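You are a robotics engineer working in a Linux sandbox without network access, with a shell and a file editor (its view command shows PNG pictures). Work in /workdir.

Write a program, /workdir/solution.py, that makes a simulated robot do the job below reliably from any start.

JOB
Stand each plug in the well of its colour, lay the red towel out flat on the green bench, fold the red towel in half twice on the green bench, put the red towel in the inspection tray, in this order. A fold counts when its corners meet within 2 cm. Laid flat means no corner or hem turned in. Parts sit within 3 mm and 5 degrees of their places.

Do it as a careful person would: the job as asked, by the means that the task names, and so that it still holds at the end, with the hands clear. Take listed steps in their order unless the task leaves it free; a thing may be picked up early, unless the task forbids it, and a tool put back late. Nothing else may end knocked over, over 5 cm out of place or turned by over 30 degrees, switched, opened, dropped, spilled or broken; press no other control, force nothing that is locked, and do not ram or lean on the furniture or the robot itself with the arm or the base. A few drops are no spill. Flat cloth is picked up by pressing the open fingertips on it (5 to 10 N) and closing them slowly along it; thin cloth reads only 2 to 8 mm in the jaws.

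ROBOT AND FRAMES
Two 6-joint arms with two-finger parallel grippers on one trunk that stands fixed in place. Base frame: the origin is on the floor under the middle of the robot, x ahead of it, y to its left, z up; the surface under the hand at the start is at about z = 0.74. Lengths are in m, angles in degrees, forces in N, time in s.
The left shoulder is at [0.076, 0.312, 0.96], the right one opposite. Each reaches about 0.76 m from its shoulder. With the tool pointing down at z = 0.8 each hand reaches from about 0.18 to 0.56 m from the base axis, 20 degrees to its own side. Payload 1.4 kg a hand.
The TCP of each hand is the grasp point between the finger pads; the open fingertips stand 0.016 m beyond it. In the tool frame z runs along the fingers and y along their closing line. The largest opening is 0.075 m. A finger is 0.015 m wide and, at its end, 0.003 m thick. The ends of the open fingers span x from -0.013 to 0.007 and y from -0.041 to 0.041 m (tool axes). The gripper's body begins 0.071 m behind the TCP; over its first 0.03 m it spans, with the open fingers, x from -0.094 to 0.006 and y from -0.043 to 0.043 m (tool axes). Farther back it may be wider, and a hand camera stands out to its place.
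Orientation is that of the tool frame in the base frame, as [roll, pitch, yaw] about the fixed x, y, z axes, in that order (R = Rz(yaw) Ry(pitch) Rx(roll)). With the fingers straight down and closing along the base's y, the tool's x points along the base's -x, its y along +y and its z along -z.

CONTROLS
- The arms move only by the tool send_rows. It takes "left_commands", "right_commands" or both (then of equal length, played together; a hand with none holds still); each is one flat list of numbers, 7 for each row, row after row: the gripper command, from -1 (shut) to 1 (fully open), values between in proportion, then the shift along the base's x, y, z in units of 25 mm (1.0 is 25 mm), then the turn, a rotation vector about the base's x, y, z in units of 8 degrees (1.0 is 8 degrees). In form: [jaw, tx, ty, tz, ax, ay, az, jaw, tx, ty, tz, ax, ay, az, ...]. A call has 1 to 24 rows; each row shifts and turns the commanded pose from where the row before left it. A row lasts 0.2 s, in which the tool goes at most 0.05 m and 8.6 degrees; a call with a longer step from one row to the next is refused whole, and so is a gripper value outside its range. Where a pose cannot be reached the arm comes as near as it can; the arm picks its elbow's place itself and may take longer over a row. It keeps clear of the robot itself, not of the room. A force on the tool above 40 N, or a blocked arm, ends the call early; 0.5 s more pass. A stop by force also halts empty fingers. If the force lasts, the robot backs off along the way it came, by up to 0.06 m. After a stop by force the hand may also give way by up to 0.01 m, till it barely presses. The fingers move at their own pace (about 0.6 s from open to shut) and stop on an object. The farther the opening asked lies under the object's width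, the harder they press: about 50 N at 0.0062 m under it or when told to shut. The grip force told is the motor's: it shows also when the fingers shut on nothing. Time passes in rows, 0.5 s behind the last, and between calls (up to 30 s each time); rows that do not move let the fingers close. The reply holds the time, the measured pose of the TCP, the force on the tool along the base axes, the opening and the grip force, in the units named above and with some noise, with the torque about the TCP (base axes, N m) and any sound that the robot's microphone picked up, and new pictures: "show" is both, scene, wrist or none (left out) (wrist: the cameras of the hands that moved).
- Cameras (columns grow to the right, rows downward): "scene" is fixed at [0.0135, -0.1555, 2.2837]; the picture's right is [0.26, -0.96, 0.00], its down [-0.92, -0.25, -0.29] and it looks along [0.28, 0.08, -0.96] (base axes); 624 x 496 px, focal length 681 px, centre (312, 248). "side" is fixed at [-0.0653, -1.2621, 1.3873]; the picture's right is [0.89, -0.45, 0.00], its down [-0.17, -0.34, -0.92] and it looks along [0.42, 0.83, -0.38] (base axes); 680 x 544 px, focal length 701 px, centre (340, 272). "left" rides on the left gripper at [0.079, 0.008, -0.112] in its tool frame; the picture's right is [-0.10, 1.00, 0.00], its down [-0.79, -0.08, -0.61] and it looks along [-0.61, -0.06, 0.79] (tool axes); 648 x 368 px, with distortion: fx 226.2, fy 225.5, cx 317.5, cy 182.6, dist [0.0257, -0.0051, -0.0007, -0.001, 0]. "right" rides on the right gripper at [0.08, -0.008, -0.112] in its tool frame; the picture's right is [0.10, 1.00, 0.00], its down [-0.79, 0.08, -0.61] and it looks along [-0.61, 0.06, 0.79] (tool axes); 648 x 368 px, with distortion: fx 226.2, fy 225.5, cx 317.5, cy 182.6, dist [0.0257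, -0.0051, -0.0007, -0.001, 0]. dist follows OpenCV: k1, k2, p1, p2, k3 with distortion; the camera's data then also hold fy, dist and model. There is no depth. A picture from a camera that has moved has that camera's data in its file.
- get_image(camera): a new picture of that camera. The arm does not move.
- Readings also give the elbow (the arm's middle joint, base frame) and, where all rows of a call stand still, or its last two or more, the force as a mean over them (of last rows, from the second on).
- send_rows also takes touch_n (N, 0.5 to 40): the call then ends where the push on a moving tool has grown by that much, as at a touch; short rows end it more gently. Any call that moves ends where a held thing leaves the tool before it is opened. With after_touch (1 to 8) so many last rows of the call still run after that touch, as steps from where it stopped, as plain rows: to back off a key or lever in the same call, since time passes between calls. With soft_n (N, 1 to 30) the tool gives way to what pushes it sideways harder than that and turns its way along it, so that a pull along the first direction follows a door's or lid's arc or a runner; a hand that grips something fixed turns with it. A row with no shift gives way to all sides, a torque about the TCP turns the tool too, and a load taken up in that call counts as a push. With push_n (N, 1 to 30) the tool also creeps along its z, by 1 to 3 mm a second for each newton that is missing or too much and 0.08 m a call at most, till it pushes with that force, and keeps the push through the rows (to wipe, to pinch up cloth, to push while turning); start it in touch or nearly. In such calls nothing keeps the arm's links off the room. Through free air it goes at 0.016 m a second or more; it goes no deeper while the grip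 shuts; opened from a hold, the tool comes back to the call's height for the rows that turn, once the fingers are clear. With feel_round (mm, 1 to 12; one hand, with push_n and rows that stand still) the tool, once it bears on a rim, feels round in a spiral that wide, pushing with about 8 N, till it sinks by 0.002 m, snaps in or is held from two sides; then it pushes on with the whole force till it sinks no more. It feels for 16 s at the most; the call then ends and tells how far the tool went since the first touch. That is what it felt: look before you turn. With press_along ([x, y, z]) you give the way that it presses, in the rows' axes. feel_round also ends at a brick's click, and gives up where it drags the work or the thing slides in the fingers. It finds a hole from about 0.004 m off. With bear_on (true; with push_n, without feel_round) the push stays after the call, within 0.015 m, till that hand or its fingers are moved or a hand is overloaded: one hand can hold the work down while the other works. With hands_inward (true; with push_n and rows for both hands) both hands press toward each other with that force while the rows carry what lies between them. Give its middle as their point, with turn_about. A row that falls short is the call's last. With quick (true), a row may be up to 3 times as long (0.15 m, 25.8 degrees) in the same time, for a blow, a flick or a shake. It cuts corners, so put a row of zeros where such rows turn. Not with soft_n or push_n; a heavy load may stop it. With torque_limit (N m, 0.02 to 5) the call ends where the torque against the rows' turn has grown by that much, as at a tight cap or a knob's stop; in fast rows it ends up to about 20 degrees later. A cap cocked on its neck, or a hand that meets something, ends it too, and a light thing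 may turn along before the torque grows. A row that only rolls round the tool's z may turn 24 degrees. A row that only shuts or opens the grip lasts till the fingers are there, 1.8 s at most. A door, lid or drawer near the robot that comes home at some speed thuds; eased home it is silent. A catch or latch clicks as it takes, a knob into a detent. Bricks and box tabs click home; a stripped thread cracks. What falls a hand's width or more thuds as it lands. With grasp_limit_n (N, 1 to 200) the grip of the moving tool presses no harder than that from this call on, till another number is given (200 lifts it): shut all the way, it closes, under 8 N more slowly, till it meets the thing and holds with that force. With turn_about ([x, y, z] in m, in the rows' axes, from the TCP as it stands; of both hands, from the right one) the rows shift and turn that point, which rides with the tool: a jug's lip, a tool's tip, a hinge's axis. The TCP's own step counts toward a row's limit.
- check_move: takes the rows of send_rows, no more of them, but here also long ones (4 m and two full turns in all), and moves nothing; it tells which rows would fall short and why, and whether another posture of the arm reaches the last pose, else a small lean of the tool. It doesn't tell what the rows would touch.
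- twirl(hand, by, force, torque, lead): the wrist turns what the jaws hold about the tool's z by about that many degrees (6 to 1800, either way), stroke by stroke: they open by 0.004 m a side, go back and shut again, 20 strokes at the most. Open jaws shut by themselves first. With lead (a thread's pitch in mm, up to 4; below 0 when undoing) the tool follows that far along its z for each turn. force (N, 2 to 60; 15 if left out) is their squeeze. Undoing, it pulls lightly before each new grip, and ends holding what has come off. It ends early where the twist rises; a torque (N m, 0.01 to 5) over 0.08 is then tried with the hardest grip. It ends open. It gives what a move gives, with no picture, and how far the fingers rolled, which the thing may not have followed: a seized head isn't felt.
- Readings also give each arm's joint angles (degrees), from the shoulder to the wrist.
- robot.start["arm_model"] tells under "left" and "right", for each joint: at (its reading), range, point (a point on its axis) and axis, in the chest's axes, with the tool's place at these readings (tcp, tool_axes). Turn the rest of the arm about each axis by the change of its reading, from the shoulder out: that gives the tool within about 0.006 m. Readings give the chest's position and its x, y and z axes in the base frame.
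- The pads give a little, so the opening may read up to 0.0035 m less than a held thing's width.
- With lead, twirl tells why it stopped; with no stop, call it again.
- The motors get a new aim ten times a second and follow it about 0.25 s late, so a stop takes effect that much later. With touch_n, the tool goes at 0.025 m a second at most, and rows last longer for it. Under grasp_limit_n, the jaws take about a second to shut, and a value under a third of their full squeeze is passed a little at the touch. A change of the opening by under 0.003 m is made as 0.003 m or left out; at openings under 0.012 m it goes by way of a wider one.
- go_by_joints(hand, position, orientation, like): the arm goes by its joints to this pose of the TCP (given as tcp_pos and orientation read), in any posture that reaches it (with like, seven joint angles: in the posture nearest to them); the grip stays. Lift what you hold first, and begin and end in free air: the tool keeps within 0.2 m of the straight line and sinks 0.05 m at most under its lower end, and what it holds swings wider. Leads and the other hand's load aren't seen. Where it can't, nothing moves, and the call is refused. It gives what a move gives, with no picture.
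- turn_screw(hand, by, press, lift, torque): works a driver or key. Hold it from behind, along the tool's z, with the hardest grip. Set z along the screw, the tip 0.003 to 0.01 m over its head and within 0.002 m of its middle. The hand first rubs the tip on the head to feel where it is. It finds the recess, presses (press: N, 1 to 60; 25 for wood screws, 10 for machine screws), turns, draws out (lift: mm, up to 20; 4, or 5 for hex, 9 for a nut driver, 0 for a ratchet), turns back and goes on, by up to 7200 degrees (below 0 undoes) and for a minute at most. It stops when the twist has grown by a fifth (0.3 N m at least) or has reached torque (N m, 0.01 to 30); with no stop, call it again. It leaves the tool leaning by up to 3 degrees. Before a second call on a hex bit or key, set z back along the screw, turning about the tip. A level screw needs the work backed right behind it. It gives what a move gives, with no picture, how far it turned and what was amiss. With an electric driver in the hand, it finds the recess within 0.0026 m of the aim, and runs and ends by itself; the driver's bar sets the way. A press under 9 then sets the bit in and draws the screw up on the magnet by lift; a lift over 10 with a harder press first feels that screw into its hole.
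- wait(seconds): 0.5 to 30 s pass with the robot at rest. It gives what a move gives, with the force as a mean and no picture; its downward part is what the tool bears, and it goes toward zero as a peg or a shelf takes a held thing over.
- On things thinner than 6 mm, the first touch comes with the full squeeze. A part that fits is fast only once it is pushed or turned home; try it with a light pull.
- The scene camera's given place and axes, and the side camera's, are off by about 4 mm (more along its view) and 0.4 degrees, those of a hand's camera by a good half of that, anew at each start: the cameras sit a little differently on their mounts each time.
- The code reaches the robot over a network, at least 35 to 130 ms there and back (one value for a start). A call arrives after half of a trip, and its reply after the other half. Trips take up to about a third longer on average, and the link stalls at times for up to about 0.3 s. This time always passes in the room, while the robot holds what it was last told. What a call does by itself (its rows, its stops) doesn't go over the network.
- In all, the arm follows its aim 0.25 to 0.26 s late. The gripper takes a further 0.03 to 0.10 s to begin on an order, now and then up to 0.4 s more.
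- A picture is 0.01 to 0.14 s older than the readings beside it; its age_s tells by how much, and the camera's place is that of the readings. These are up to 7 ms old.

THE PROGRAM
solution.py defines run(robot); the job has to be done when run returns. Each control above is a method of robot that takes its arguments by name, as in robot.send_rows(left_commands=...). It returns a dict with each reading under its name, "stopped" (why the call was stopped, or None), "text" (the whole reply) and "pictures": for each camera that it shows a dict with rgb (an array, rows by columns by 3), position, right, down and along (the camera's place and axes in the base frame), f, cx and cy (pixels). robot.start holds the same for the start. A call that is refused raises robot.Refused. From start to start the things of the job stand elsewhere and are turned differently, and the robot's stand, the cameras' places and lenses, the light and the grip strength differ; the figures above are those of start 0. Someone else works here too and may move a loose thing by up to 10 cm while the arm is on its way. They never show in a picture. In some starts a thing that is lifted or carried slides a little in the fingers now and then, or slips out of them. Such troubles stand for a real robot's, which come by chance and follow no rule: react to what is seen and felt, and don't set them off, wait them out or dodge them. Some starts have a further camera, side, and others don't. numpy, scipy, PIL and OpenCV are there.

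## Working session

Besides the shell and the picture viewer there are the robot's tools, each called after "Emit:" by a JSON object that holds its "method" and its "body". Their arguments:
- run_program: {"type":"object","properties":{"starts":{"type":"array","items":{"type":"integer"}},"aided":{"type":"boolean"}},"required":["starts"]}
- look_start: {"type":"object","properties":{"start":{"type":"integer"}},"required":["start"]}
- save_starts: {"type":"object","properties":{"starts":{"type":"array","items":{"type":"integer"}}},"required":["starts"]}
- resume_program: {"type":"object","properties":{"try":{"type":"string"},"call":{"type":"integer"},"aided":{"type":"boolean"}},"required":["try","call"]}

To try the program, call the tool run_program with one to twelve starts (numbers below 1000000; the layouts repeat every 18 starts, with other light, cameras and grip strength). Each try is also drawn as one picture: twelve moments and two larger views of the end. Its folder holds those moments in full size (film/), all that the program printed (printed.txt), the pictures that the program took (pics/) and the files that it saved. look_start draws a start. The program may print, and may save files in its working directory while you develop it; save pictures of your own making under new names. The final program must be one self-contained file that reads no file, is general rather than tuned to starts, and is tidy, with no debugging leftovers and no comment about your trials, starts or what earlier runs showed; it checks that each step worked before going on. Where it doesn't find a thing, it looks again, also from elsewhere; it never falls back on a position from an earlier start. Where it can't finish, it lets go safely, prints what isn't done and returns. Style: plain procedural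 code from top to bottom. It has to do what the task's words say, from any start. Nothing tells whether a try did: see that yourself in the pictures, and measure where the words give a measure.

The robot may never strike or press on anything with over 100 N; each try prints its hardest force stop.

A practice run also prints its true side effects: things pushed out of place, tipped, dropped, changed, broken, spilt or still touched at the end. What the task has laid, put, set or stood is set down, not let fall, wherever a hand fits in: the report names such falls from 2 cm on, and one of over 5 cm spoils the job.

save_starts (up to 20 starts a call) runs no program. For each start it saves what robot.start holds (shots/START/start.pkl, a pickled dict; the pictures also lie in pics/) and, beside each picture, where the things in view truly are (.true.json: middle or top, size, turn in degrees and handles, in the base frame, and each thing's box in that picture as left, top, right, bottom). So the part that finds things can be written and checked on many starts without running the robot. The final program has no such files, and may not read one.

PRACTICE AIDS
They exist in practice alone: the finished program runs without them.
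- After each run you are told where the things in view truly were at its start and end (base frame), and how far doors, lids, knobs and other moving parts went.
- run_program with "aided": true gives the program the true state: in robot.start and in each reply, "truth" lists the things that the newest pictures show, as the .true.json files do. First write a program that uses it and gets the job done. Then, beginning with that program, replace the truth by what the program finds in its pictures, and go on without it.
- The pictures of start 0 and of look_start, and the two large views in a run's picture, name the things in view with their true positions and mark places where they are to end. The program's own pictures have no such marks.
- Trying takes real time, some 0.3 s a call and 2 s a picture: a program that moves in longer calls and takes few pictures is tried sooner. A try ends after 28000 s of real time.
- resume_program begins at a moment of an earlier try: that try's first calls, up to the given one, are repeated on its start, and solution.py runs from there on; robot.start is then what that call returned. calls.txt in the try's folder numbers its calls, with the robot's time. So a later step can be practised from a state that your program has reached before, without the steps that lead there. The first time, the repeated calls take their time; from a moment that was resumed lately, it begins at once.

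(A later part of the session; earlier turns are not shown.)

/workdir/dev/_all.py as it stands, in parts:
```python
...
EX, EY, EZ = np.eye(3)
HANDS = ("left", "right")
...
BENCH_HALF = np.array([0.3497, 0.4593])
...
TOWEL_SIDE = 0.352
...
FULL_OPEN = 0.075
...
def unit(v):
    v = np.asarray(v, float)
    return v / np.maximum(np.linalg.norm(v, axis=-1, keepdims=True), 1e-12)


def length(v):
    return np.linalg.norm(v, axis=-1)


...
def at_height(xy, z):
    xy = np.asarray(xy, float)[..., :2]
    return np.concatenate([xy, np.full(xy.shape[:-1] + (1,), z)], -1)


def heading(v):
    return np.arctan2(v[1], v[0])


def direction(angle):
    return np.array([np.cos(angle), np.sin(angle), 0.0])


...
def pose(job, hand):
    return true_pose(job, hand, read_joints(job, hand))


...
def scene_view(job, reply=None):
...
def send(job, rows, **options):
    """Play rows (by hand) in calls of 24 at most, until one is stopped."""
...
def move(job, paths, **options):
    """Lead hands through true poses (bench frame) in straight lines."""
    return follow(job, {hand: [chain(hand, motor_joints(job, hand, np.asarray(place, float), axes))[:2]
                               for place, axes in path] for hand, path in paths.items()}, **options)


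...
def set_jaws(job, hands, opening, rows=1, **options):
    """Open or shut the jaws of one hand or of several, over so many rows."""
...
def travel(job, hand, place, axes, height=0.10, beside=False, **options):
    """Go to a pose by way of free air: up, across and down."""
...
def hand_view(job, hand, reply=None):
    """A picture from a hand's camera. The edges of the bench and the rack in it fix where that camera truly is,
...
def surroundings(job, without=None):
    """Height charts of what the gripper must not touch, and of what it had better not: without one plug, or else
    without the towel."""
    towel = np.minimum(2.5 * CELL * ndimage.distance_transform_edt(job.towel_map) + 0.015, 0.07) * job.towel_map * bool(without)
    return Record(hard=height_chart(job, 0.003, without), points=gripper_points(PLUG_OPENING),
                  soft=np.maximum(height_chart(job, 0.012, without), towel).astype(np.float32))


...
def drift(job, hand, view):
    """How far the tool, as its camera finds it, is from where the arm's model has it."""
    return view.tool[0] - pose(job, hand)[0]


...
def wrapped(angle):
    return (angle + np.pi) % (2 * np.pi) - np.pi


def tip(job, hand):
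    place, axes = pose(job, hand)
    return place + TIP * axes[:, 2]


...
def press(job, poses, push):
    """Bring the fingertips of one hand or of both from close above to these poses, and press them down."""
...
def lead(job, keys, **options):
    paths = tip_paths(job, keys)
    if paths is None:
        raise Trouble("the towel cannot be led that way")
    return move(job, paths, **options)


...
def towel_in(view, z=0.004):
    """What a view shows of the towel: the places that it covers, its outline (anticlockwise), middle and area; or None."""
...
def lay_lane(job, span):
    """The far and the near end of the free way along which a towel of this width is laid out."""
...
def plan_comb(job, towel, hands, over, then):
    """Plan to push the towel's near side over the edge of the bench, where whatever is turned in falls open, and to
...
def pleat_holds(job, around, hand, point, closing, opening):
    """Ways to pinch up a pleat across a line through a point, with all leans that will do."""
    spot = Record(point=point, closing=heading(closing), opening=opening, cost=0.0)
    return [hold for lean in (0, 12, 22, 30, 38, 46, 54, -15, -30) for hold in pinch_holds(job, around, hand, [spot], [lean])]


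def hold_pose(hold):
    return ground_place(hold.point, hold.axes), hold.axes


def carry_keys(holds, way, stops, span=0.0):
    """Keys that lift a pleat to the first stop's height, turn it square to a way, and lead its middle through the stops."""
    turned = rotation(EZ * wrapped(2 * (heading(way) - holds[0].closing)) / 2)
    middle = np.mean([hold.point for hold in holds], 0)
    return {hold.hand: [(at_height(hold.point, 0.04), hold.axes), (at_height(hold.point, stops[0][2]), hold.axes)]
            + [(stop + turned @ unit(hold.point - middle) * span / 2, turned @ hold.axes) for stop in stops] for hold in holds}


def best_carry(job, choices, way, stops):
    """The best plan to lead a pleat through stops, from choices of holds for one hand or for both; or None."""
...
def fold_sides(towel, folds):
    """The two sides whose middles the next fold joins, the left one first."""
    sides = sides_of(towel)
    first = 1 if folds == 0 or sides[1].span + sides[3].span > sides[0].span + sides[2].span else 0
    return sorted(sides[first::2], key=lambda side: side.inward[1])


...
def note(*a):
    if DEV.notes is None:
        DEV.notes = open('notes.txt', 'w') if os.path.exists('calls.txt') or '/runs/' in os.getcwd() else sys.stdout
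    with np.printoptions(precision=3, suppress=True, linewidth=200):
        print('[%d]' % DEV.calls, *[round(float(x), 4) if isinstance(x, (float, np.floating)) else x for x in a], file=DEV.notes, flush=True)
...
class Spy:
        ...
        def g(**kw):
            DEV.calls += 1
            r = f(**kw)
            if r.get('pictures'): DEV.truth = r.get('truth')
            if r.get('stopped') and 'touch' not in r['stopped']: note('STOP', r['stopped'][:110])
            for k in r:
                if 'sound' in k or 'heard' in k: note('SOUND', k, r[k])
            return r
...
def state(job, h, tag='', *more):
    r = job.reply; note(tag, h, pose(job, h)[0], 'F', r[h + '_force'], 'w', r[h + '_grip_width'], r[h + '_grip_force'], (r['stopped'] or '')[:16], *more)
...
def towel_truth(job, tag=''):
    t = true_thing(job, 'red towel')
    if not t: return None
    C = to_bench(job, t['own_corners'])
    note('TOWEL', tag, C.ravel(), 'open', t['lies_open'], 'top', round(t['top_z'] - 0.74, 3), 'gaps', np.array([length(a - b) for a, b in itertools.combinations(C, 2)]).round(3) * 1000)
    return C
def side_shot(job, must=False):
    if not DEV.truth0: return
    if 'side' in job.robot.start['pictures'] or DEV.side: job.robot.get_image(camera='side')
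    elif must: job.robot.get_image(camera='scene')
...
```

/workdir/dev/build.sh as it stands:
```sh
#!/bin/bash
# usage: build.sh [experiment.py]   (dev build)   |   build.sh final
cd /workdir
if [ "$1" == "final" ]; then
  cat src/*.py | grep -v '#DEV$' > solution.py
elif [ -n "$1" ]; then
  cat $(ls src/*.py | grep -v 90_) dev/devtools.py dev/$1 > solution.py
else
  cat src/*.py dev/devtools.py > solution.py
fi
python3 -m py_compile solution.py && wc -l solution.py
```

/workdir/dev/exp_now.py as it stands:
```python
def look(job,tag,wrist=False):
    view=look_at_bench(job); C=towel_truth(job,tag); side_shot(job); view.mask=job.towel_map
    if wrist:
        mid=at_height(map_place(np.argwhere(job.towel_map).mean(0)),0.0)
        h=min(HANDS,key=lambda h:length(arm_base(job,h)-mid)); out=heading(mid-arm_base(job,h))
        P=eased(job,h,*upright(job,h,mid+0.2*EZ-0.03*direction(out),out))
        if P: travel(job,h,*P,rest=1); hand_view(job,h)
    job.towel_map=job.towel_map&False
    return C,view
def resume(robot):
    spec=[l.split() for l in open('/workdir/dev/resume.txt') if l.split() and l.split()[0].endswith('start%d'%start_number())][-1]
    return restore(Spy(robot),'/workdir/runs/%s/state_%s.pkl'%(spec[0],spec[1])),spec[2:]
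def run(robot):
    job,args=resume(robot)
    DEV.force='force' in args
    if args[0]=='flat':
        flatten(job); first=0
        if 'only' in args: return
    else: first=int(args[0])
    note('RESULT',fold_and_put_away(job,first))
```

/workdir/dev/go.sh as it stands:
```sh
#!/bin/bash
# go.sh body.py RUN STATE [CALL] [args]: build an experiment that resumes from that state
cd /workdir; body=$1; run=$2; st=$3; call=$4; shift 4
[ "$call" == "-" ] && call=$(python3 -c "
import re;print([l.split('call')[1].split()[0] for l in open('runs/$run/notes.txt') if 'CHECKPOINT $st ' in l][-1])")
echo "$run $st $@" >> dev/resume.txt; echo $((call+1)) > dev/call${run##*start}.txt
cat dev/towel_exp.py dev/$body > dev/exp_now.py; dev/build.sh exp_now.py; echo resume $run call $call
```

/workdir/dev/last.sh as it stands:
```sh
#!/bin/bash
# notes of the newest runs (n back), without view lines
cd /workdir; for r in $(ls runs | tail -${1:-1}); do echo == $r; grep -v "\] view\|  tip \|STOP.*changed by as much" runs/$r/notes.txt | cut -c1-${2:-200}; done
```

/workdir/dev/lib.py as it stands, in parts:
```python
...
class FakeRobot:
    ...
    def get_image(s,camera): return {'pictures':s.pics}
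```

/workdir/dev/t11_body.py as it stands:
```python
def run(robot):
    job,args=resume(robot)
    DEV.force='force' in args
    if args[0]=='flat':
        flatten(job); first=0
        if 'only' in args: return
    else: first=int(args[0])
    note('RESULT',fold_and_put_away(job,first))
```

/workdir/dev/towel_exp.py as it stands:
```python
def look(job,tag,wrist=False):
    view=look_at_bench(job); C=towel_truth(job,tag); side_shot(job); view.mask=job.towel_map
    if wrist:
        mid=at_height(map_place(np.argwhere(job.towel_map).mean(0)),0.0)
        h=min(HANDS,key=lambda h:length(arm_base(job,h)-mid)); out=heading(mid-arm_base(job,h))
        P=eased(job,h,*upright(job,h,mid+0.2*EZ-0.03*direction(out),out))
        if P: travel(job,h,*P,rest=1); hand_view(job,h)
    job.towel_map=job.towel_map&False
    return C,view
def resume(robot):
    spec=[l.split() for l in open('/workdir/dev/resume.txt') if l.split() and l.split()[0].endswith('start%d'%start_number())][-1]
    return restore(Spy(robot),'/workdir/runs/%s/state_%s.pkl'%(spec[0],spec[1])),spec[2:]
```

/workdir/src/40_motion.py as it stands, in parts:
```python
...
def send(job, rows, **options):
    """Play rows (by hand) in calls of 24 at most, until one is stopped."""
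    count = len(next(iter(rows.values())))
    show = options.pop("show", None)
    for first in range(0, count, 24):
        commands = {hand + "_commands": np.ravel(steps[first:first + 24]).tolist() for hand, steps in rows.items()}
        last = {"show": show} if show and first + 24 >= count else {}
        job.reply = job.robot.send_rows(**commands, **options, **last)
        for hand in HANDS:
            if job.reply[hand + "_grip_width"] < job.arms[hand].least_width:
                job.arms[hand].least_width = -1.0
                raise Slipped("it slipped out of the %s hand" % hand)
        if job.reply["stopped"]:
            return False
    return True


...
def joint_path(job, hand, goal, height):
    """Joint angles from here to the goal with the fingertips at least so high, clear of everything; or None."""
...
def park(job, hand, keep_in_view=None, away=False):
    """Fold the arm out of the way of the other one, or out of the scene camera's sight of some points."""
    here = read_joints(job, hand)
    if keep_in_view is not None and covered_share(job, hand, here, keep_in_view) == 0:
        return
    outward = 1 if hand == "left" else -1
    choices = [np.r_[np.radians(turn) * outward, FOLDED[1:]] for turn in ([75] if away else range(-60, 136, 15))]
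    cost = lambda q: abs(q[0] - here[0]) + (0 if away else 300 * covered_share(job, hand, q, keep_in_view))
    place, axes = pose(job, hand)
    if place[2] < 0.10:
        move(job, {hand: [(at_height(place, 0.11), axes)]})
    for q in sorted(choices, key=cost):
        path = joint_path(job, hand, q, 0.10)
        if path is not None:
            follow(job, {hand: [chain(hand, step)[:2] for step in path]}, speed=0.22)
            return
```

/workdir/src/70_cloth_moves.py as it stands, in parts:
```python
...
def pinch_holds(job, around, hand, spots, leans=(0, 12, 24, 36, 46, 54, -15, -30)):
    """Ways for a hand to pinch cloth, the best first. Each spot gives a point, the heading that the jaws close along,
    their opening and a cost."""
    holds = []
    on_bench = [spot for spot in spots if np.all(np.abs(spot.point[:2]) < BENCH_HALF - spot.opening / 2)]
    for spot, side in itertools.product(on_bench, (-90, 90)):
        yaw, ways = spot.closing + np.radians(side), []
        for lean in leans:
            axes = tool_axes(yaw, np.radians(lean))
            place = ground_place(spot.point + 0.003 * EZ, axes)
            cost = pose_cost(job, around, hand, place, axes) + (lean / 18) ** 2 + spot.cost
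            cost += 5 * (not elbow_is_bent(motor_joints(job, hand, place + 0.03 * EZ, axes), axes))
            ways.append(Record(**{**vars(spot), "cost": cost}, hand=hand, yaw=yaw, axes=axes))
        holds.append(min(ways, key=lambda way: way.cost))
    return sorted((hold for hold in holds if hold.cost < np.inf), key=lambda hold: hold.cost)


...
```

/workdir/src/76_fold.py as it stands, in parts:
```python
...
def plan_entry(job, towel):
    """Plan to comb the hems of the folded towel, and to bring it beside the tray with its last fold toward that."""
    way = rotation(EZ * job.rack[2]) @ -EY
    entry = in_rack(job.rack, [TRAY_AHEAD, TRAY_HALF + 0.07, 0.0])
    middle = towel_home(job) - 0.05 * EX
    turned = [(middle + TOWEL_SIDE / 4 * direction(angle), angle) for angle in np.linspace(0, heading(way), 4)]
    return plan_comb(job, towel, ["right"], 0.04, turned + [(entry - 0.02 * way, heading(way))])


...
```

View /workdir/dev/a.png

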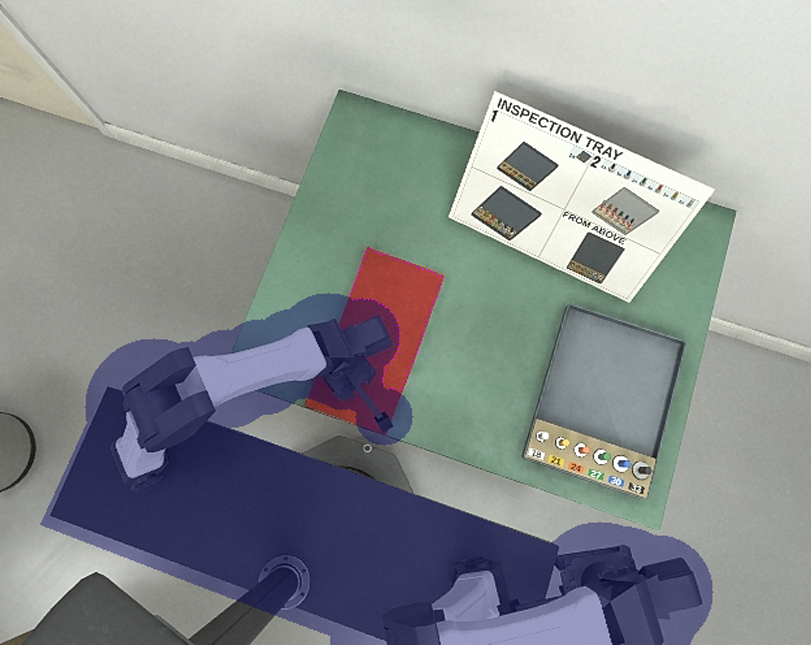

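```bash
cd /workdir; python3 - <<'E'
import re
p='src/62_plug_moves.py'; s=open(p).read()
s=s.replace("""    for hand in HANDS:
        park(job, hand, points[np.all(np.abs(points[:, :2]) < BENCH_HALF, 1)])
    view = scene_view(job)""","""    for hand in 2 * HANDS:
        park(job, hand, points[np.all(np.abs(points[:, :2]) < BENCH_HALF, 1)])
    view = scene_view(job)""")
open(p,'w').write(s)
p='src/70_cloth_moves.py'; s=open(p).read()
s=s.replace("""if np.all(np.abs(spot.point[:2]) < BENCH_HALF - spot.opening / 2)]""","""
                if np.all((np.abs(spot.point) + np.abs(direction(spot.closing)) * spot.opening / 2)[:2] < BENCH_HALF - 0.004)]""").replace("for spot in spots \n","for spot in spots\n")
open(p,'w').write(s)
E
grep -n "on_bench" -A1 src/70_cloth_moves.py | head; sed -n '/^def park/,$p' src/40_motion.py | head -5
```

```text
32:    on_bench = [spot for spot in spots
33-                if np.all((np.abs(spot.point) + np.abs(direction(spot.closing)) * spot.opening / 2)[:2] < BENCH_HALF - 0.004)]
34:    for spot, side in itertools.product(on_bench, (-90, 90)):
35-        yaw, ways = spot.closing + np.radians(side), []
def park(job, hand, keep_in_view=None, away=False):
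    """Fold the arm out of the way of the other one, or out of the scene camera's sight of some points."""
    here = read_joints(job, hand)
    if keep_in_view is not None and covered_share(job, hand, here, keep_in_view) == 0:
        return
```

```bash
cd /workdir; python3 - <<'E'
p='src/76_fold.py'; s=open(p).read()
s=s.replace("""    return plan_comb(job, towel, ["right"], 0.04, turned + [(entry - 0.02 * way, heading(way))])""",
"""    plans = [plan_comb(job, towel, [hand], 0.04, turned + [(entry - 0.02 * way, heading(way))]) for hand in HANDS]
    return min(filter(None, plans), key=lambda plan: plan.cost, default=None)""")
open(p,'w').write(s)
p='src/40_motion.py'; s=open(p).read()
s=s.replace("""    for q in sorted(choices, key=cost):
        path = joint_path(job, hand, q, 0.10)
""","""    for q in sorted(choices, key=cost):
        if np.abs(q - here).max() < 0.05:
            return
        path = joint_path(job, hand, q, 0.10)
""")
open(p,'w').write(s)
E
dev/go.sh t11_body.py 038_start5 f2 - 2 force; (cd dev; timeout 900 python3 t41.py 14 7 0 2 > /tmp/t41a.txt 2>&1; timeout 900 python3 t41.py 1 8 9 11 12 13 > /tmp/t41b.txt 2>&1 ) > /dev/null 2>&1 &
```

```text
2404 solution.py
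resume 038_start5 call 408
```

Emit:
{"method": "resume_program", "body": {"try": "038_start5", "call": 408, "aided": true}}

```text
start 5: the program ran to its end; ended at 834 s after 89 calls; force stops 0; side effects: none; picture: runs/039_start5/film.png
truly, at the start (base frame, m): white setting plug middle [0.359, 0.187, 0.768], turned -33.0 degrees; yellow setting plug middle [0.316, 0.2, 0.768], turned -112.0 degrees; orange setting plug middle [0.542, 0.149, 0.768], turned 27.0 degrees; green setting plug middle [0.463, 0.13, 0.768], turned -95.0 degrees; blue setting plug middle [0.477, 0.247, 0.768], turned -91.0 degrees; black setting plug middle [0.356, 0.131, 0.768], turned -125.0 degrees; red towel middle [0.462, -0.087, 0.76], its own corners [[0.484, -0.096, 0.741], [0.523, -0.2, 0.755], [0.392, -0.033, 0.741], [0.467, 0.024, 0.741]], 21% lying open; green bench top [0.598, -0.18, 0.74], turned -90.0 degrees; inspection tray top [0.497, -0.47, 0.744], turned -90.0 degrees; inspection tray middle [0.458, -0.47, 0.752], turned -90.0 degrees
truly, at the end (base frame, m): white setting plug middle [0.344, -0.368, 0.776], turned -136.0 degrees; yellow setting plug middle [0.344, -0.408, 0.776], turned -105.0 degrees; orange setting plug middle [0.344, -0.448, 0.776], turned -92.0 degrees; green setting plug middle [0.344, -0.488, 0.776], turned 58.0 degrees; blue setting plug middle [0.344, -0.528, 0.776], turned 134.0 degrees; black setting plug middle [0.344, -0.568, 0.776], turned -46.0 degrees; red towel middle [0.511, -0.435, 0.753], its own corners [[0.406, -0.377, 0.745], [0.539, -0.344, 0.741], [0.455, -0.318, 0.76], [0.402, -0.386, 0.745]], 31% lying open; green bench top [0.598, -0.18, 0.74], turned -90.0 degrees; inspection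 tray top [0.497, -0.47, 0.744], turned -90.0 degrees; inspection tray middle [0.458, -0.47, 0.752], turned -90.0 degrees
```

```bash
cd /workdir; dev/last.sh 1 200; python3 dev/tw.py 1 side 6 230; cat /tmp/t41a.txt /tmp/t41b.txt | cut -c1-220
```

```text
== 039_start5
[411] TOWEL look [ 0.004  0.093  0.006  0.005  0.101  0.001 -0.35   0.109  0.001 -0.347  0.102  0.001] open 0.5 top 0.015 gaps [  9. 354. 351. 355. 352.   8.]
[412] CHECKPOINT f2 call 412 clock 681.1
[412] SHAPE 1 0.494 [172.205 172.26  354.438 355.62 ] 8.0307
[412] FOLD 1 (np.float64(8.76784152912761), [(array([-0.171,  0.25 ,  0.   ]), -92, 22), (array([-0.176,  0.118,  0.   ]), -92, 30)])
[415]   wrong 15.7
[419] TOWEL look [ 0.004  0.093  0.006  0.005  0.101  0.001 -0.35   0.109  0.001 -0.347  0.102  0.001] open 0.5 top 0.015 gaps [  9. 354. 351. 355. 352.   8.]
[420] CHECKPOINT f2 call 420 clock 691.5
[420] SHAPE 1 0.493 [171.965 172.294 354.02  355.67 ] 7.675
[420] FOLD 1 (np.float64(8.753592145613126), [(array([-0.171,  0.25 ,  0.   ]), -92, 22), (array([-0.176,  0.118,  0.   ]), -92, 30)])
[423]   wrong 14.3
[426]   wrong 0.0
[435] pinched left [-0.171  0.248  0.019] F [-2.2, 1.3, 6.4] w 0.0032 38.4  [-0.173 -0.372  2.249] [ 0.518 -2.174  2.212]
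[435] pinched right [-0.172  0.126  0.018] F [-1.8, -0.9, 7.8] w 0.0105 32.1  [0.194 3.527 0.573] [ 2.634  7.18  -0.736]
[439]   taut 1 0.1233 [4.889 4.505]
[441] TOWEL hanging [-0.28   0.135  0.018 -0.266  0.258  0.001 -0.327  0.162  0.001 -0.32   0.112  0.033] open 0.12 top 0.2 gaps [125.  57.  49. 114. 159.  60.]
[444] TOWEL laid [-0.242  0.124  0.001 -0.197  0.241  0.001 -0.293  0.174  0.001 -0.257  0.113  0.001] open 0.28 top 0.031 gaps [125.  71.  19. 117. 141.  71.]
[452] TOWEL look [-0.232  0.125  0.001 -0.19   0.243  0.001 -0.284  0.175  0.001 -0.242  0.112  0.001] open 0.3 top 0.034 gaps [125.  72.  16. 116. 141.  76.]
[453] CHECKPOINT f3 call 453 clock 756.1
[456]   wrong 1.6
[462] slide 0.6842 {'right': np.float64(0.0026163316836301208)}
[466] slid right [-0.104  0.036  0.018] F [-0.1, 1.6, 7.1] w 0.0704 0.0 
[471] TOWEL look [-0.189  0.088  0.001 -0.068  0.054  0.001 -0.141  0.145  0.001 -0.202  0.096  0.001] open 0.3 top 0.036 gaps [126.  75.  15. 117. 140.  78.]
[472] CHECKPOINT f4 call 472 clock 796.7
[475]   wrong 1.4
[484] pinched right [-0.118 -0.039  0.017] F [-1.6, -2.4, 5.2] w 0.0022 34.9  [0.268 0.622 0.806] [-5.013 15.309  0.882]
[488] TOWEL hanging [-0.192 -0.023  0.001 -0.065 -0.035  0.001 -0.153  0.045  0.001 -0.205 -0.025  0.001] open 0.25 top 0.098 gaps [128.  78.  13. 119. 140.  87.]
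[490] TOWEL laid [-0.192 -0.197  0.005 -0.059 -0.164  0.001 -0.143 -0.138  0.021 -0.196 -0.206  0.005] open 0.29 top 0.049 gaps [137.  78.  10.  90. 143.  88.]
[496] TOWEL look [-0.192 -0.197  0.005 -0.059 -0.164  0.001 -0.143 -0.138  0.02  -0.196 -0.206  0.005] open 0.31 top 0.042 gaps [137.  78.  10.  90. 143.  88.]
[497] CHECKPOINT end call 497 clock 833.3
[497] RESULT False
10
14 comb (1.3, [('l', 0, 0, [0, 0, 4, 8, 12, 9, 6, 3, 0, 0], 10), ('r', 0, 0, [3, 3, 2, 4, 8, 9, 4, 5, 7, 7], 10)])
   F1 (2.3, [('l', 90, [0, 0, 0, 0, 0]), ('r', 90, [21, 21, 21, 21, 21])])
   turn (4.9, [('l', 0, 90, [0, 12, 0, 0, 0, 0, 0], 35), ('r', -29, 87, [7, 8, 7, 15, 23, 33, 43], 35)])
   F2 90 (7.0, [('l', 90, [29, 29, 29, 29, 29]), ('r', 90, [29, 29, 29, 36, 36])])
   entry (0.7, [('l', 0, -89, [0, 12, 0, 0, 0, 0, 0], 33)])
   tray (3.4, [('r', 0, [29, 29, 29, 26, 26])]) 3
7 comb (0.3, [('l', 0, 0, [0, 0, 0, 0, 0, 0, 0, 0, 0, 0], 10), ('r', 0, 0, [0, 3, 2, 1, 0, 0, 1, 2, 3, 3], 10)])
   F1 (2.5, [('l', 90, [0, 0, 0, 0, 0]), ('r', 90, [21, 21, 21, 24, 24])])
   turn (2.4, [('l', 0, -89, [0, 0, 0, 0, 0, 3, 3], 37), ('r', 59, -89, [11, 0, 11, 7, 7, 7, 11], 37)])
   F2 -90 (7.9, [('l', 90, [29, 29, 29, 29, 29]), ('r', 90, [29, 29, 29, 35, 35])])
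   entry (0.0, [('l', 0, -90, [0, 0, 0, 0, 0, 0, 0], 35)])
   tray (3.3, [('r', 0, [29, 29, 29, 26, 26])]) 3
0 comb (1.5, [('l', 0, 0, [0, 0, 4, 8, 12, 9, 6, 3, 0, 0], 10), ('r', 0, 0, [0, 0, 4, 8, 12, 9, 6, 3, 0, 0], 10)])
   F1 (0.7, [('l', -89, [0, 0, 0, 0, 0]), ('r', 90, [0, 0, 0, 0, 0])])
   turn (1.9, [('l', 0, -89, [0, 12, 0, 0, 0, 0, 3], 34), ('r', 29, -89, [0, 12, 0, 0, 0, 0, 0], 34)])
   F2 -90 (8.9, [('l', 90, [29, 32, 29, 29, 29]), ('r', 90, [21, 21, 21, 21, 21])])
   entry (0.7, [('l', 0, -89, [0, 12, 0, 0, 0, 0, 4], 33)])
   tray (0.1, [('r', 0, [0, 0, 0, 0, 0])]) 3
2 comb (1.5, [('l', 0, 0, [0, 0, 4, 8, 12, 9, 6, 3, 0, 0], 10), ('r', 0, 0, [0, 0, 4, 8, 12, 9, 6, 3, 0, 0], 10)])
   F1 (0.7, [('l', -89, [0, 0, 0, 0, 0]), ('r', 90, [0, 0, 0, 0, 0])])
   turn (2.0, [('l', -29, 90, [0, 12, 0, 0, 0, 0, 0], 35), ('r', 0, 89, [0, 12, 0, 0, 0, 1, 7], 35)])
   F2 90 (10.4, [('l', -89, [38, 38, 38, 38, 38]), ('r', 90, [29, 29, 29, 29, 29])])
   entry (1.2, [('r', 29, -89, [0, 12, 0, 0, 0, 0, 0], 34)])
   tray (0.1, [('r', 0, [0, 0, 0, 0, 0])]) 3
1 comb (1.8, [('l', 0, 0, [0, 0, 5, 10, 16, 12, 8, 4, 0, 0], 10), ('r', 0, 0, [0, 0, 4, 8, 12, 9, 6, 3, 0, 0], 10)])
   F1 (0.6, [('l', -89, [0, 0, 0, 0, 0]), ('r', 90, [0, 0, 0, 0, 0])])
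   turn (2.1, [('l', -29, 90, [0, 12, 0, 0, 0, 3, 0], 35), ('r', 0, 89, [0, 12, 0, 0, 0, 3, 11], 35)])
   F2 90 (9.4, [('l', 90, [29, 35, 29, 29, 29]), ('r', 90, [21, 21, 21, 21, 21])])
   entry (0.7, [('l', 0, -89, [0, 12, 0, 0, 0, 0, 4], 33)])
   tray (0.1, [('r', 0, [0, 0, 0, 0, 0])]) 3
8 comb (0.0, [('l', 0, 0, [0, 0, 0, 0, 0, 0, 0, 0, 0, 0], 10), ('r', 0, 0, [0, 0, 0, 0, 0, 0, 0, 0, 0, 0], 10)])
   F1 (0.7, [('l', -90, [0, 0, 0, 0, 0]), ('r', 90, [0, 0, 0, 0, 0])])
   turn (1.9, [('l', 0, -88, [0, 0, 0, 0, 7, 15, 19], 37), ('r', 29, -90, [0, 0, 0, 0, 0, 0, 0], 37)])
   F2 -90 (9.5, [('l', -89, [21, 21, 21, 21, 21]), ('r', -89, [29, 35, 29, 29, 29])])
   entry (0.8, [('r', 30, -90, [3, 0, 0, 0, 0, 0, 2], 33)])
   tray (0.6, [('r', 0, [11, 11, 11, 11, 11])]) 3
9 comb (0.0, [('l', 0, 0, [0, 0, 0, 0, 0, 0, 0, 0, 0, 0], 10), ('r', 0, 0, [0, 0, 0, 0, 0, 0, 0, 0, 0, 0], 10)])
   F1 (1.3, [('l', -89, [0, 0, 0, 0, 0]), ('r', 90, [11, 11, 11, 11, 11])])
   turn (1.3, [('l', 0, -89, [0, 0, 0, 0, 0, 7, 11], 37), ('r', 29, -90, [0, 0, 0, 0, 0, 0, 0], 37)])
   F2 -90 (7.2, [('l', 90, [29, 29, 29, 29, 29]), ('r', 90, [21, 21, 21, 21, 21])])
   entry (0.4, [('l', 0, -89, [0, 0, 0, 0, 0, 0, 3], 34)])
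   tray (1.8, [('r', 0, [21, 21, 21, 21, 21])]) 3
11 comb (0.5, [('l', 0, 0, [0, 0, 1, 2, 4, 3, 2, 1, 0, 0], 10), ('r', 0, 0, [0, 0, 1, 2, 4, 3, 2, 1, 0, 0], 10)])
   F1 (0.7, [('l', -89, [0, 0, 0, 0, 0]), ('r', 90, [0, 0, 0, 0, 0])])
   turn (1.6, [('l', 0, -89, [0, 4, 0, 0, 3, 11, 15], 37), ('r', 29, -90, [0, 0, 0, 0, 0, 0, 0], 37)])
   F2 -90 (7.9, [('l', 90, [29, 29, 29, 29, 29]), ('r', 90, [21, 21, 21, 21, 21])])
   entry (0.8, [('r', 30, -90, [3, 0, 0, 0, 0, 0, 2], 33)])
   tray (0.6, [('r', 0, [11, 11, 11, 11, 11])]) 3
12 comb (0.0, [('l', 0, 0, [0, 0, 0, 0, 0, 0, 0, 0, 0, 0], 10), ('r', 0, 0, [0, 0, 0, 0, 0, 0, 0, 0, 0, 0], 10)])
   F1 (0.7, [('l', -89, [0, 0, 0, 0, 0]), ('r', 90, [0, 0, 0, 0, 0])])
   turn (1.9, [('l', -29, 90, [0, 0, 0, 0, 0, 0, 0], 37), ('r', 0, 88, [0, 0, 0, 0, 7, 15, 19], 37)])
   F2 -270 (9.7, [('l', 90, [29, 37, 29, 29, 29]), ('r', 90, [21, 21, 21, 21, 21])])
   entry (0.8, [('r', 30, -90, [3, 0, 0, 0, 0, 0, 2], 33)])
   tray (0.6, [('r', 0, [11, 11, 11, 11, 11])]) 3
13 comb (1.8, [('l', 0, 0, [0, 0, 5, 10, 16, 12, 8, 4, 0, 0], 10), ('r', 0, 0, [0, 0, 4, 8, 12, 9, 6, 3, 0, 0], 10)])
   F1 (0.6, [('l', -89, [0, 0, 0, 0, 0]), ('r', 90, [0, 0, 0, 0, 0])])
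   turn (2.1, [('l', -29, 90, [0, 12, 0, 0, 0, 3, 0], 35), ('r', 0, 89, [0, 12, 0, 0, 0, 3, 11], 35)])
   F2 90 (9.5, [('l', 90, [29, 35, 29, 29, 29]), ('r', 90, [21, 21, 21, 21, 21])])
   entry (0.7, [('l', 0, -89, [0, 12, 0, 0, 0, 0, 4], 33)])
   tray (0.1, [('r', 0, [0, 0, 0, 0, 0])]) 3
```

View /workdir/dev/a.png

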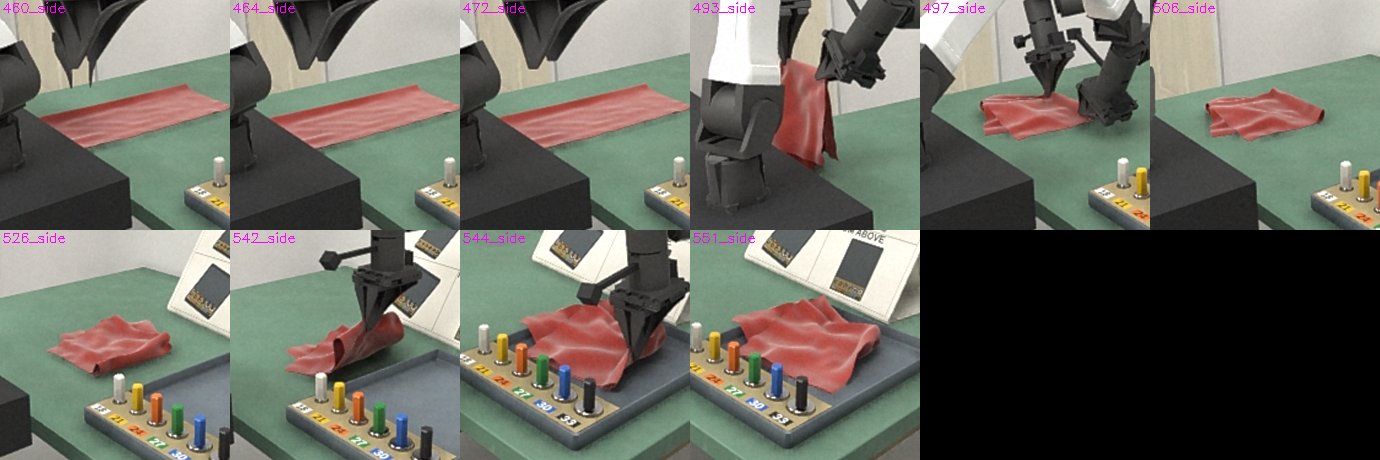

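```bash
cd /workdir; cat > dev/t12_body.py <<'E'
def shots(job,tag,wrist=True):
    side_shot(job,True); towel_truth(job,tag)
    if wrist: [job.robot.get_image(camera=h) for h in HANDS]
def run(robot):
    job,args=resume(robot); A=dict(a.split('=') for a in args); g=lambda k,d: float(A.get(k,d))
    towel=towel_in(scene_view(job)); around=surroundings(job); sides=fold_sides(towel,1)
    ahead=unit(np.cross(sides[0].tip-sides[1].tip,EZ)); op=g('op',60)/1000; inset=g('in',20)/1000; sh=g('sh',4)/1000; push=g('push',5)
    if A.get('kind','pleat')=='pleat':
        choices=itertools.product(*(pleat_holds(job,around,h,s.tip+inset*s.inward-sh*ahead,ahead,op) for h,s in zip(HANDS,sides)))
        start,depth=lay_lane(job,TOWEL_SIDE)[1],(TOWEL_SIDE-op)/2; way=EX
    stops=((0.0,depth+0.035),(0.0,depth+0.012),(0.05,depth-0.012),(0.17,0.04),(0.21,0.02),(0.21,0.012))
    plan=best_carry(job,choices,EX,[at_height(start+gone*EX,height) for gone,height in stops])
    note('plan',[(h.point,round(np.degrees(wrapped(h.yaw))),h.axes[:,2]) for h in plan.holds])
    poses={}
    for hold in plan.holds:
        place,axes=hold_pose(hold); job.arms[hold.hand].opening=op
        travel(job,hold.hand,place+0.06*EZ+0.045*unit(place-towel.middle)*[1,1,0],axes,beside=bool(poses),rest=1)
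        poses[hold.hand]=place-at_height(drift(job,hold.hand,hand_view(job,hold.hand)),0.0),axes
    press(job,poses,push)
    widths=np.r_[np.arange(op,0.008,-g('step',6)/1000),0,0]
    for part in (widths[1:len(widths)//2],widths[len(widths)//2:]):
        send(job,{h:[[2*w/FULL_OPEN-1,0,0,0,0,0,0] for w in part] for h in HANDS},push_n=push,press_along=[0,0,-1])
        [state(job,h,'closing') for h in HANDS]; shots(job,'closing')
    set_jaws(job,HANDS,0.0,grasp_limit_n=40); [state(job,h,'shut') for h in HANDS]
    for z in (0.015,0.05):
        move(job,{h:[(pose(job,h)[0]+z*EZ,pose(job,h)[1])] for h in HANDS},speed=0.05,rest=1); [state(job,h,'up') for h in HANDS]
    shots(job,'up')
E
dev/go.sh t12_body.py 039_start5 f2 420 kind=pleat
```

```text
2423 solution.py
resume 039_start5 call 420
```

Emit:
{"method": "resume_program", "body": {"try": "039_start5", "call": 420, "aided": true}}

```text
start 5: the program ran to its end; ended at 727 s after 30 calls; force stops 0; side effects: kt towel is still touched; picture: runs/040_start5/film.png
truly, at the start (base frame, m): white setting plug middle [0.359, 0.187, 0.768], turned -33.0 degrees; yellow setting plug middle [0.316, 0.2, 0.768], turned -112.0 degrees; orange setting plug middle [0.542, 0.149, 0.768], turned 27.0 degrees; green setting plug middle [0.463, 0.13, 0.768], turned -95.0 degrees; blue setting plug middle [0.477, 0.247, 0.768], turned -91.0 degrees; black setting plug middle [0.356, 0.131, 0.768], turned -125.0 degrees; red towel middle [0.462, -0.087, 0.76], its own corners [[0.484, -0.096, 0.741], [0.523, -0.2, 0.755], [0.392, -0.033, 0.741], [0.467, 0.024, 0.741]], 21% lying open; green bench top [0.598, -0.18, 0.74], turned -90.0 degrees; inspection tray top [0.497, -0.47, 0.744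], turned -90.0 degrees; inspection tray middle [0.458, -0.47, 0.752], turned -90.0 degrees
truly, at the end (base frame, m): white setting plug middle [0.344, -0.368, 0.776], turned -136.0 degrees; yellow setting plug middle [0.344, -0.408, 0.776], turned -105.0 degrees; orange setting plug middle [0.344, -0.448, 0.776], turned -92.0 degrees; green setting plug middle [0.344, -0.488, 0.776], turned 58.0 degrees; blue setting plug middle [0.344, -0.528, 0.776], turned 134.0 degrees; black setting plug middle [0.344, -0.568, 0.776], turned -46.0 degrees; red towel middle [0.429, 0.014, 0.761], its own corners [[0.569, -0.065, 0.747], [0.57, -0.058, 0.741], [0.287, -0.06, 0.741], [0.296, -0.067, 0.741]], 38% lying open; green bench top [0.598, -0.18, 0.74], turned -90.0 degrees; inspection tray top [0.497, -0.47, 0.744], turned -90.0 degrees; inspection tray middle [0.458, -0.47, 0.752], turned -90.0 degrees; inspection leaflet middle [0.795, -0.274, 0.873], turned -98.0 degrees
```

```bash
cd /workdir; dev/last.sh 1 200; cat dev/wr.py; python3 dev/tw.py 1 side,left,right 6 240 2
```

```text
== 040_start5
[422] plan [(array([-0.171,  0.25 ,  0.   ]), -92, array([-0.011, -0.374, -0.927])), (array([-0.175,  0.118,  0.   ]), -92, array([ 0.014,  0.5  , -0.866]))]
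[437] closing left [-0.17   0.249  0.019] F [-1.6, 1.0, 4.0] w 0.034 0.8 
[437] closing right [-0.173  0.124  0.019] F [-1.1, -0.8, 6.8] w 0.0343 0.4 
[438] TOWEL closing [-0.008  0.096  0.006 -0.007  0.104  0.001 -0.336  0.11   0.001 -0.332  0.104  0.001] open 0.46 top 0.024 gaps [  9. 328. 324. 329. 325.   7.]
[441] closing left [-0.169  0.248  0.019] F [0.3, 0.4, 7.2] w 0.0031 35.8 
[441] closing right [-0.17   0.127  0.018] F [-1.2, -0.9, 7.0] w 0.0105 33.8 
[442] TOWEL closing [-0.011  0.106  0.006 -0.01   0.114  0.001 -0.327  0.116  0.001 -0.316  0.108  0.001] open 0.42 top 0.028 gaps [  9. 316. 305. 317. 306.  14.]
[445] shut left [-0.169  0.249  0.019] F [0.1, 0.2, 7.4] w 0.0031 35.8 
[445] shut right [-0.17   0.127  0.018] F [0.1, -0.9, 6.8] w 0.0105 33.4 
[446] up left [-0.171  0.25   0.03 ] F [1.4, -0.7, -0.9] w 0.0031 35.2 
[446] up right [-0.173  0.121  0.023] F [1.6, 0.8, -1.9] w 0.0105 33.7 
[447] up left [-0.17   0.249  0.08 ] F [0.5, -0.1, -1.8] w 0.0031 35.2 
[447] up right [-0.173  0.12   0.071] F [-1.1, 0.8, -1.9] w 0.0104 33.1 
[448] TOWEL up [-0.029  0.115  0.007 -0.028  0.122  0.001 -0.311  0.12   0.001 -0.302  0.113  0.001] open 0.38 top 0.078 gaps [  9. 282. 273. 283. 274.  11.]
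# wr.py [n back] [w]: strips of the wrist pictures of a run
import cv2,glob,numpy as np,os,sys
r=sorted(os.listdir('/workdir/runs'))[-int(sys.argv[1]) if len(sys.argv)>1 else -1]; W=int(sys.argv[2]) if len(sys.argv)>2 else 250
rows=[]
for c in ('left','right'):
    fs=[f for f in sorted(glob.glob(f'/workdir/runs/{r}/pics/*{c}.png')) if '/000_' not in f]
    ims=[cv2.resize(cv2.imread(f)[0:300,110:530],(W,W*5//7),interpolation=cv2.INTER_AREA) for f in fs]
    for i,f in zip(ims,fs): cv2.putText(i,os.path.basename(f)[:-4],(2,12),0,0.4,(255,0,255),1)
    n=1500//W
    for k in range(0,len(ims),n): rows.append(np.hstack((ims[k:k+n]+[np.zeros_like(ims[0])]*n)[:n]))
cv2.imwrite('/workdir/dev/a.png',np.vstack(rows))
10
```

View /workdir/dev/a.png

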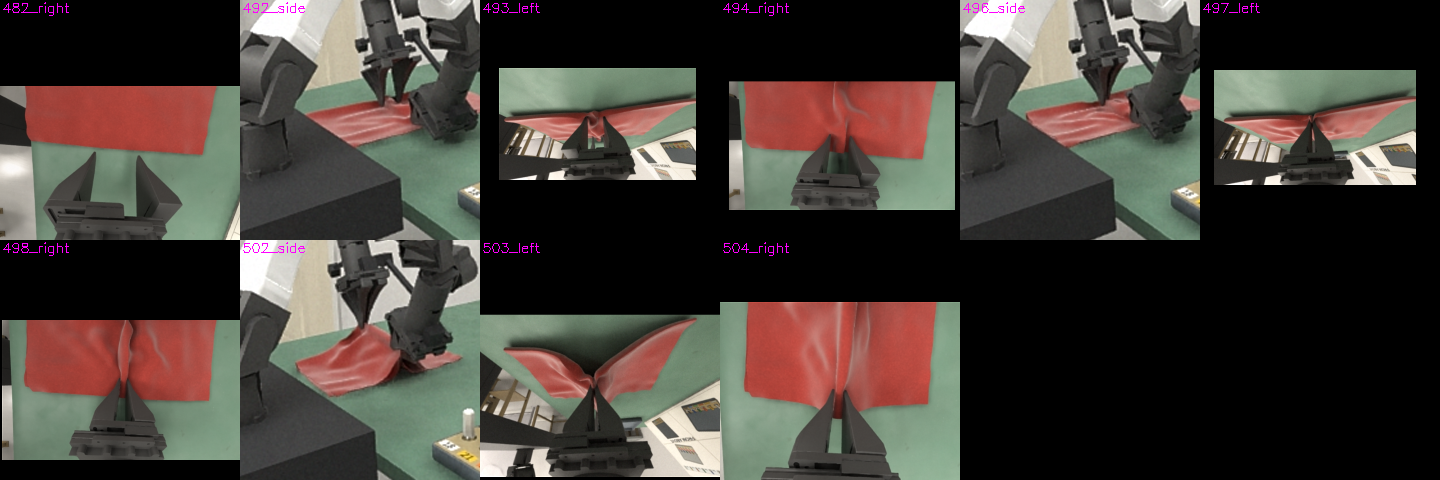

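```bash
cd /workdir; cat > dev/t12_body.py <<'E'
def shots(job,tag,wrist=False):
    side_shot(job,True); towel_truth(job,tag)
    if wrist: [job.robot.get_image(camera=h) for h in HANDS]
def run(robot):
    job,args=resume(robot); A=dict(a.split('=') for a in args); g=lambda k,d: float(A.get(k,d))
    towel=towel_in(scene_view(job)); around=surroundings(job); sides=fold_sides(towel,1)
    ahead=unit(np.cross(sides[0].tip-sides[1].tip,EZ)); op=g('op',60)/1000; insets=g('inl',20)/1000,g('inr',20)/1000; sh=g('sh',4)/1000; push=g('push',5)
    kind=A.get('kind','pleat'); start=lay_lane(job,TOWEL_SIDE)[1]
    if kind=='pleat':
        choices=list(itertools.product(*(pleat_holds(job,around,h,s.tip+i*s.inward-sh*ahead,ahead,op) for h,s,i in zip(HANDS,sides,insets))))
        depth=(TOWEL_SIDE-op)/2; creeps={h:np.zeros(3) for h in HANDS}; way=EX
    else:
        choices=list(itertools.product(*(pleat_holds(job,around,h,s.tip+(i-op/2)*s.inward-sh*ahead,s.inward,op) for h,s,i in zip(HANDS,sides,insets))))
        depth=TOWEL_SIDE/2-0.012; creeps={h:s.inward*g('creep',0.5) for h,s in zip(HANDS,sides)}; way=EY
    stops=((0.0,depth+0.035),(0.0,depth+0.012),(0.05,depth-0.012),(0.17,0.04),(g('go',210)/1000,0.02),(g('go',210)/1000,0.012))
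    stops=[at_height(start+gone*EX,height) for gone,height in stops]
    plan=best_carry(job,choices,way,stops)
    note('plan',plan.cost,[(h.point,round(np.degrees(wrapped(h.yaw))),h.axes[:,2]) for h in plan.holds])
    poses={}
    for hold in plan.holds:
        place,axes=hold_pose(hold); job.arms[hold.hand].opening=op
        travel(job,hold.hand,place+0.06*EZ+0.045*unit(place-towel.middle)*[1,1,0],axes,beside=bool(poses),rest=1)
        poses[hold.hand]=place-at_height(drift(job,hold.hand,hand_view(job,hold.hand)),0.0),axes
    press(job,poses,push)
    widths=np.r_[np.arange(op,0.008,-g('step',6)/1000),0,0]
    send(job,{h:[[2*w/FULL_OPEN-1,*job.frame@creeps[h]*-c/0.025,0,0,0] for w,c in zip(widths[1:],np.diff(widths))] for h in HANDS},push_n=push,press_along=[0,0,-1])
    set_jaws(job,HANDS,0.0,grasp_limit_n=g('grip',40)); [state(job,h,'shut') for h in HANDS]
    for hold in plan.holds: hold.point=tip(job,hold.hand)
    shots(job,'shut',True)
    span=length(plan.holds[0].point-plan.holds[1].point)+g('extra',0)/1000
    keys=carry_keys(plan.holds,way,stops,span)
    lead(job,{h:keys[h][:3] for h in HANDS},speed=0.08,rest=5); [state(job,h,'hang') for h in HANDS]; shots(job,'hang')
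    lead(job,{h:keys[h][3:] for h in HANDS},speed=0.08,rest=1); shots(job,'laid')
    set_jaws(job,HANDS,0.02,rows=2); ends={h:pose(job,h) for h in HANDS}
    move(job,{h:[(p+g('wipe',25)/1000*EX+r*EZ,a) for r in (0.0,0.10)] for h,(p,a) in ends.items()},speed=0.06); shots(job,'end')
E
dev/go.sh t12_body.py 039_start5 f2 420 kind=pleat
```

```text
2431 solution.py
resume 039_start5 call 420
```

Emit:
{"method": "resume_program", "body": {"try": "039_start5", "call": 420, "aided": true}}

```text
start 5: the program ran to its end; ended at 738 s after 28 calls; force stops 0; side effects: none; picture: runs/041_start5/film.png
truly, at the start (base frame, m): white setting plug middle [0.359, 0.187, 0.768], turned -33.0 degrees; yellow setting plug middle [0.316, 0.2, 0.768], turned -112.0 degrees; orange setting plug middle [0.542, 0.149, 0.768], turned 27.0 degrees; green setting plug middle [0.463, 0.13, 0.768], turned -95.0 degrees; blue setting plug middle [0.477, 0.247, 0.768], turned -91.0 degrees; black setting plug middle [0.356, 0.131, 0.768], turned -125.0 degrees; red towel middle [0.462, -0.087, 0.76], its own corners [[0.484, -0.096, 0.741], [0.523, -0.2, 0.755], [0.392, -0.033, 0.741], [0.467, 0.024, 0.741]], 21% lying open; green bench top [0.598, -0.18, 0.74], turned -90.0 degrees; inspection tray top [0.497, -0.47, 0.744], turned -90.0 degrees; inspection tray middle [0.458, -0.47, 0.752], turned -90.0 degrees
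truly, at the end (base frame, m): white setting plug middle [0.344, -0.368, 0.776], turned -136.0 degrees; yellow setting plug middle [0.344, -0.408, 0.776], turned -105.0 degrees; orange setting plug middle [0.344, -0.448, 0.776], turned -92.0 degrees; green setting plug middle [0.344, -0.488, 0.776], turned 58.0 degrees; blue setting plug middle [0.344, -0.528, 0.776], turned 134.0 degrees; black setting plug middle [0.344, -0.568, 0.776], turned -46.0 degrees; red towel middle [0.415, 0.039, 0.752], its own corners [[0.371, -0.077, 0.741], [0.435, 0.05, 0.741], [0.326, 0.123, 0.748], [0.351, -0.083, 0.741]], 30% lying open; green bench top [0.598, -0.18, 0.74], turned -90.0 degrees; inspection tray top [0.497, -0.47, 0.744], turned -90.0 degrees; inspection leaflet middle [0.795, -0.274, 0.873], turned -98.0 degrees; inspection tray middle [0.458, -0.47, 0.752], turned -90.0 degrees
```

```bash
cd /workdir; dev/go.sh t12_body.py 039_start5 f2 420 kind=edge op=40 inl=28 inr=32 sh=8 wipe=0
```

```text
2431 solution.py
resume 039_start5 call 420
```

Emit:
{"method": "resume_program", "body": {"try": "039_start5", "call": 420, "aided": true}}

```text
start 5: the program crashed; ended at 716 s after 22 calls; force stops 0; side effects: kt towel is still touched; picture: runs/042_start5/film.png
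truly, at the start (base frame, m): white setting plug middle [0.359, 0.187, 0.768], turned -33.0 degrees; yellow setting plug middle [0.316, 0.2, 0.768], turned -112.0 degrees; orange setting plug middle [0.542, 0.149, 0.768], turned 27.0 degrees; green setting plug middle [0.463, 0.13, 0.768], turned -95.0 degrees; blue setting plug middle [0.477, 0.247, 0.768], turned -91.0 degrees; black setting plug middle [0.356, 0.131, 0.768], turned -125.0 degrees; red towel middle [0.462, -0.087, 0.76], its own corners [[0.484, -0.096, 0.741], [0.523, -0.2, 0.755], [0.392, -0.033, 0.741], [0.467, 0.024, 0.741]], 21% lying open; green bench top [0.598, -0.18, 0.74], turned -90.0 degrees; inspection tray top [0.497, -0.47, 0.744], turned -90.0 degrees; inspection tray middle [0.458, -0.47, 0.752], turned -90.0 degrees
truly, at the end (base frame, m): white setting plug middle [0.344, -0.368, 0.776], turned -136.0 degrees; yellow setting plug middle [0.344, -0.408, 0.776], turned -105.0 degrees; orange setting plug middle [0.344, -0.448, 0.776], turned -92.0 degrees; green setting plug middle [0.344, -0.488, 0.776], turned 58.0 degrees; blue setting plug middle [0.344, -0.528, 0.776], turned 134.0 degrees; black setting plug middle [0.344, -0.568, 0.776], turned -46.0 degrees; red towel middle [0.431, 0.003, 0.743], its own corners [[0.605, -0.081, 0.745], [0.605, -0.073, 0.741], [0.258, -0.08, 0.741], [0.266, -0.088, 0.741]], 46% lying open; green bench top [0.598, -0.18, 0.74], turned -90.0 degrees; inspection tray top [0.497, -0.47, 0.744], turned -90.0 degrees; inspection tray middle [0.458, -0.47, 0.752], turned -90.0 degrees; inspection leaflet middle [0.795, -0.274, 0.873], turned -98.0 degrees
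Traceback (most recent call last):
  File "solution.py", line 2428, in run
    lead(job,{h:keys[h][:3] for h in HANDS},speed=0.08,rest=5); [state(job,h,'hang') for h in HANDS]; shots(job,'hang')
    ~~~~^^^^^^^^^^^^^^^^^^^^^^^^^^^^^^^^^^^^^^^^^^^^^^^^^^^^^^
  File "solution.py", line 1679, in lead
    raise Trouble("the towel cannot be led that way")
<run_path>.Trouble: the towel cannot be led that way
```

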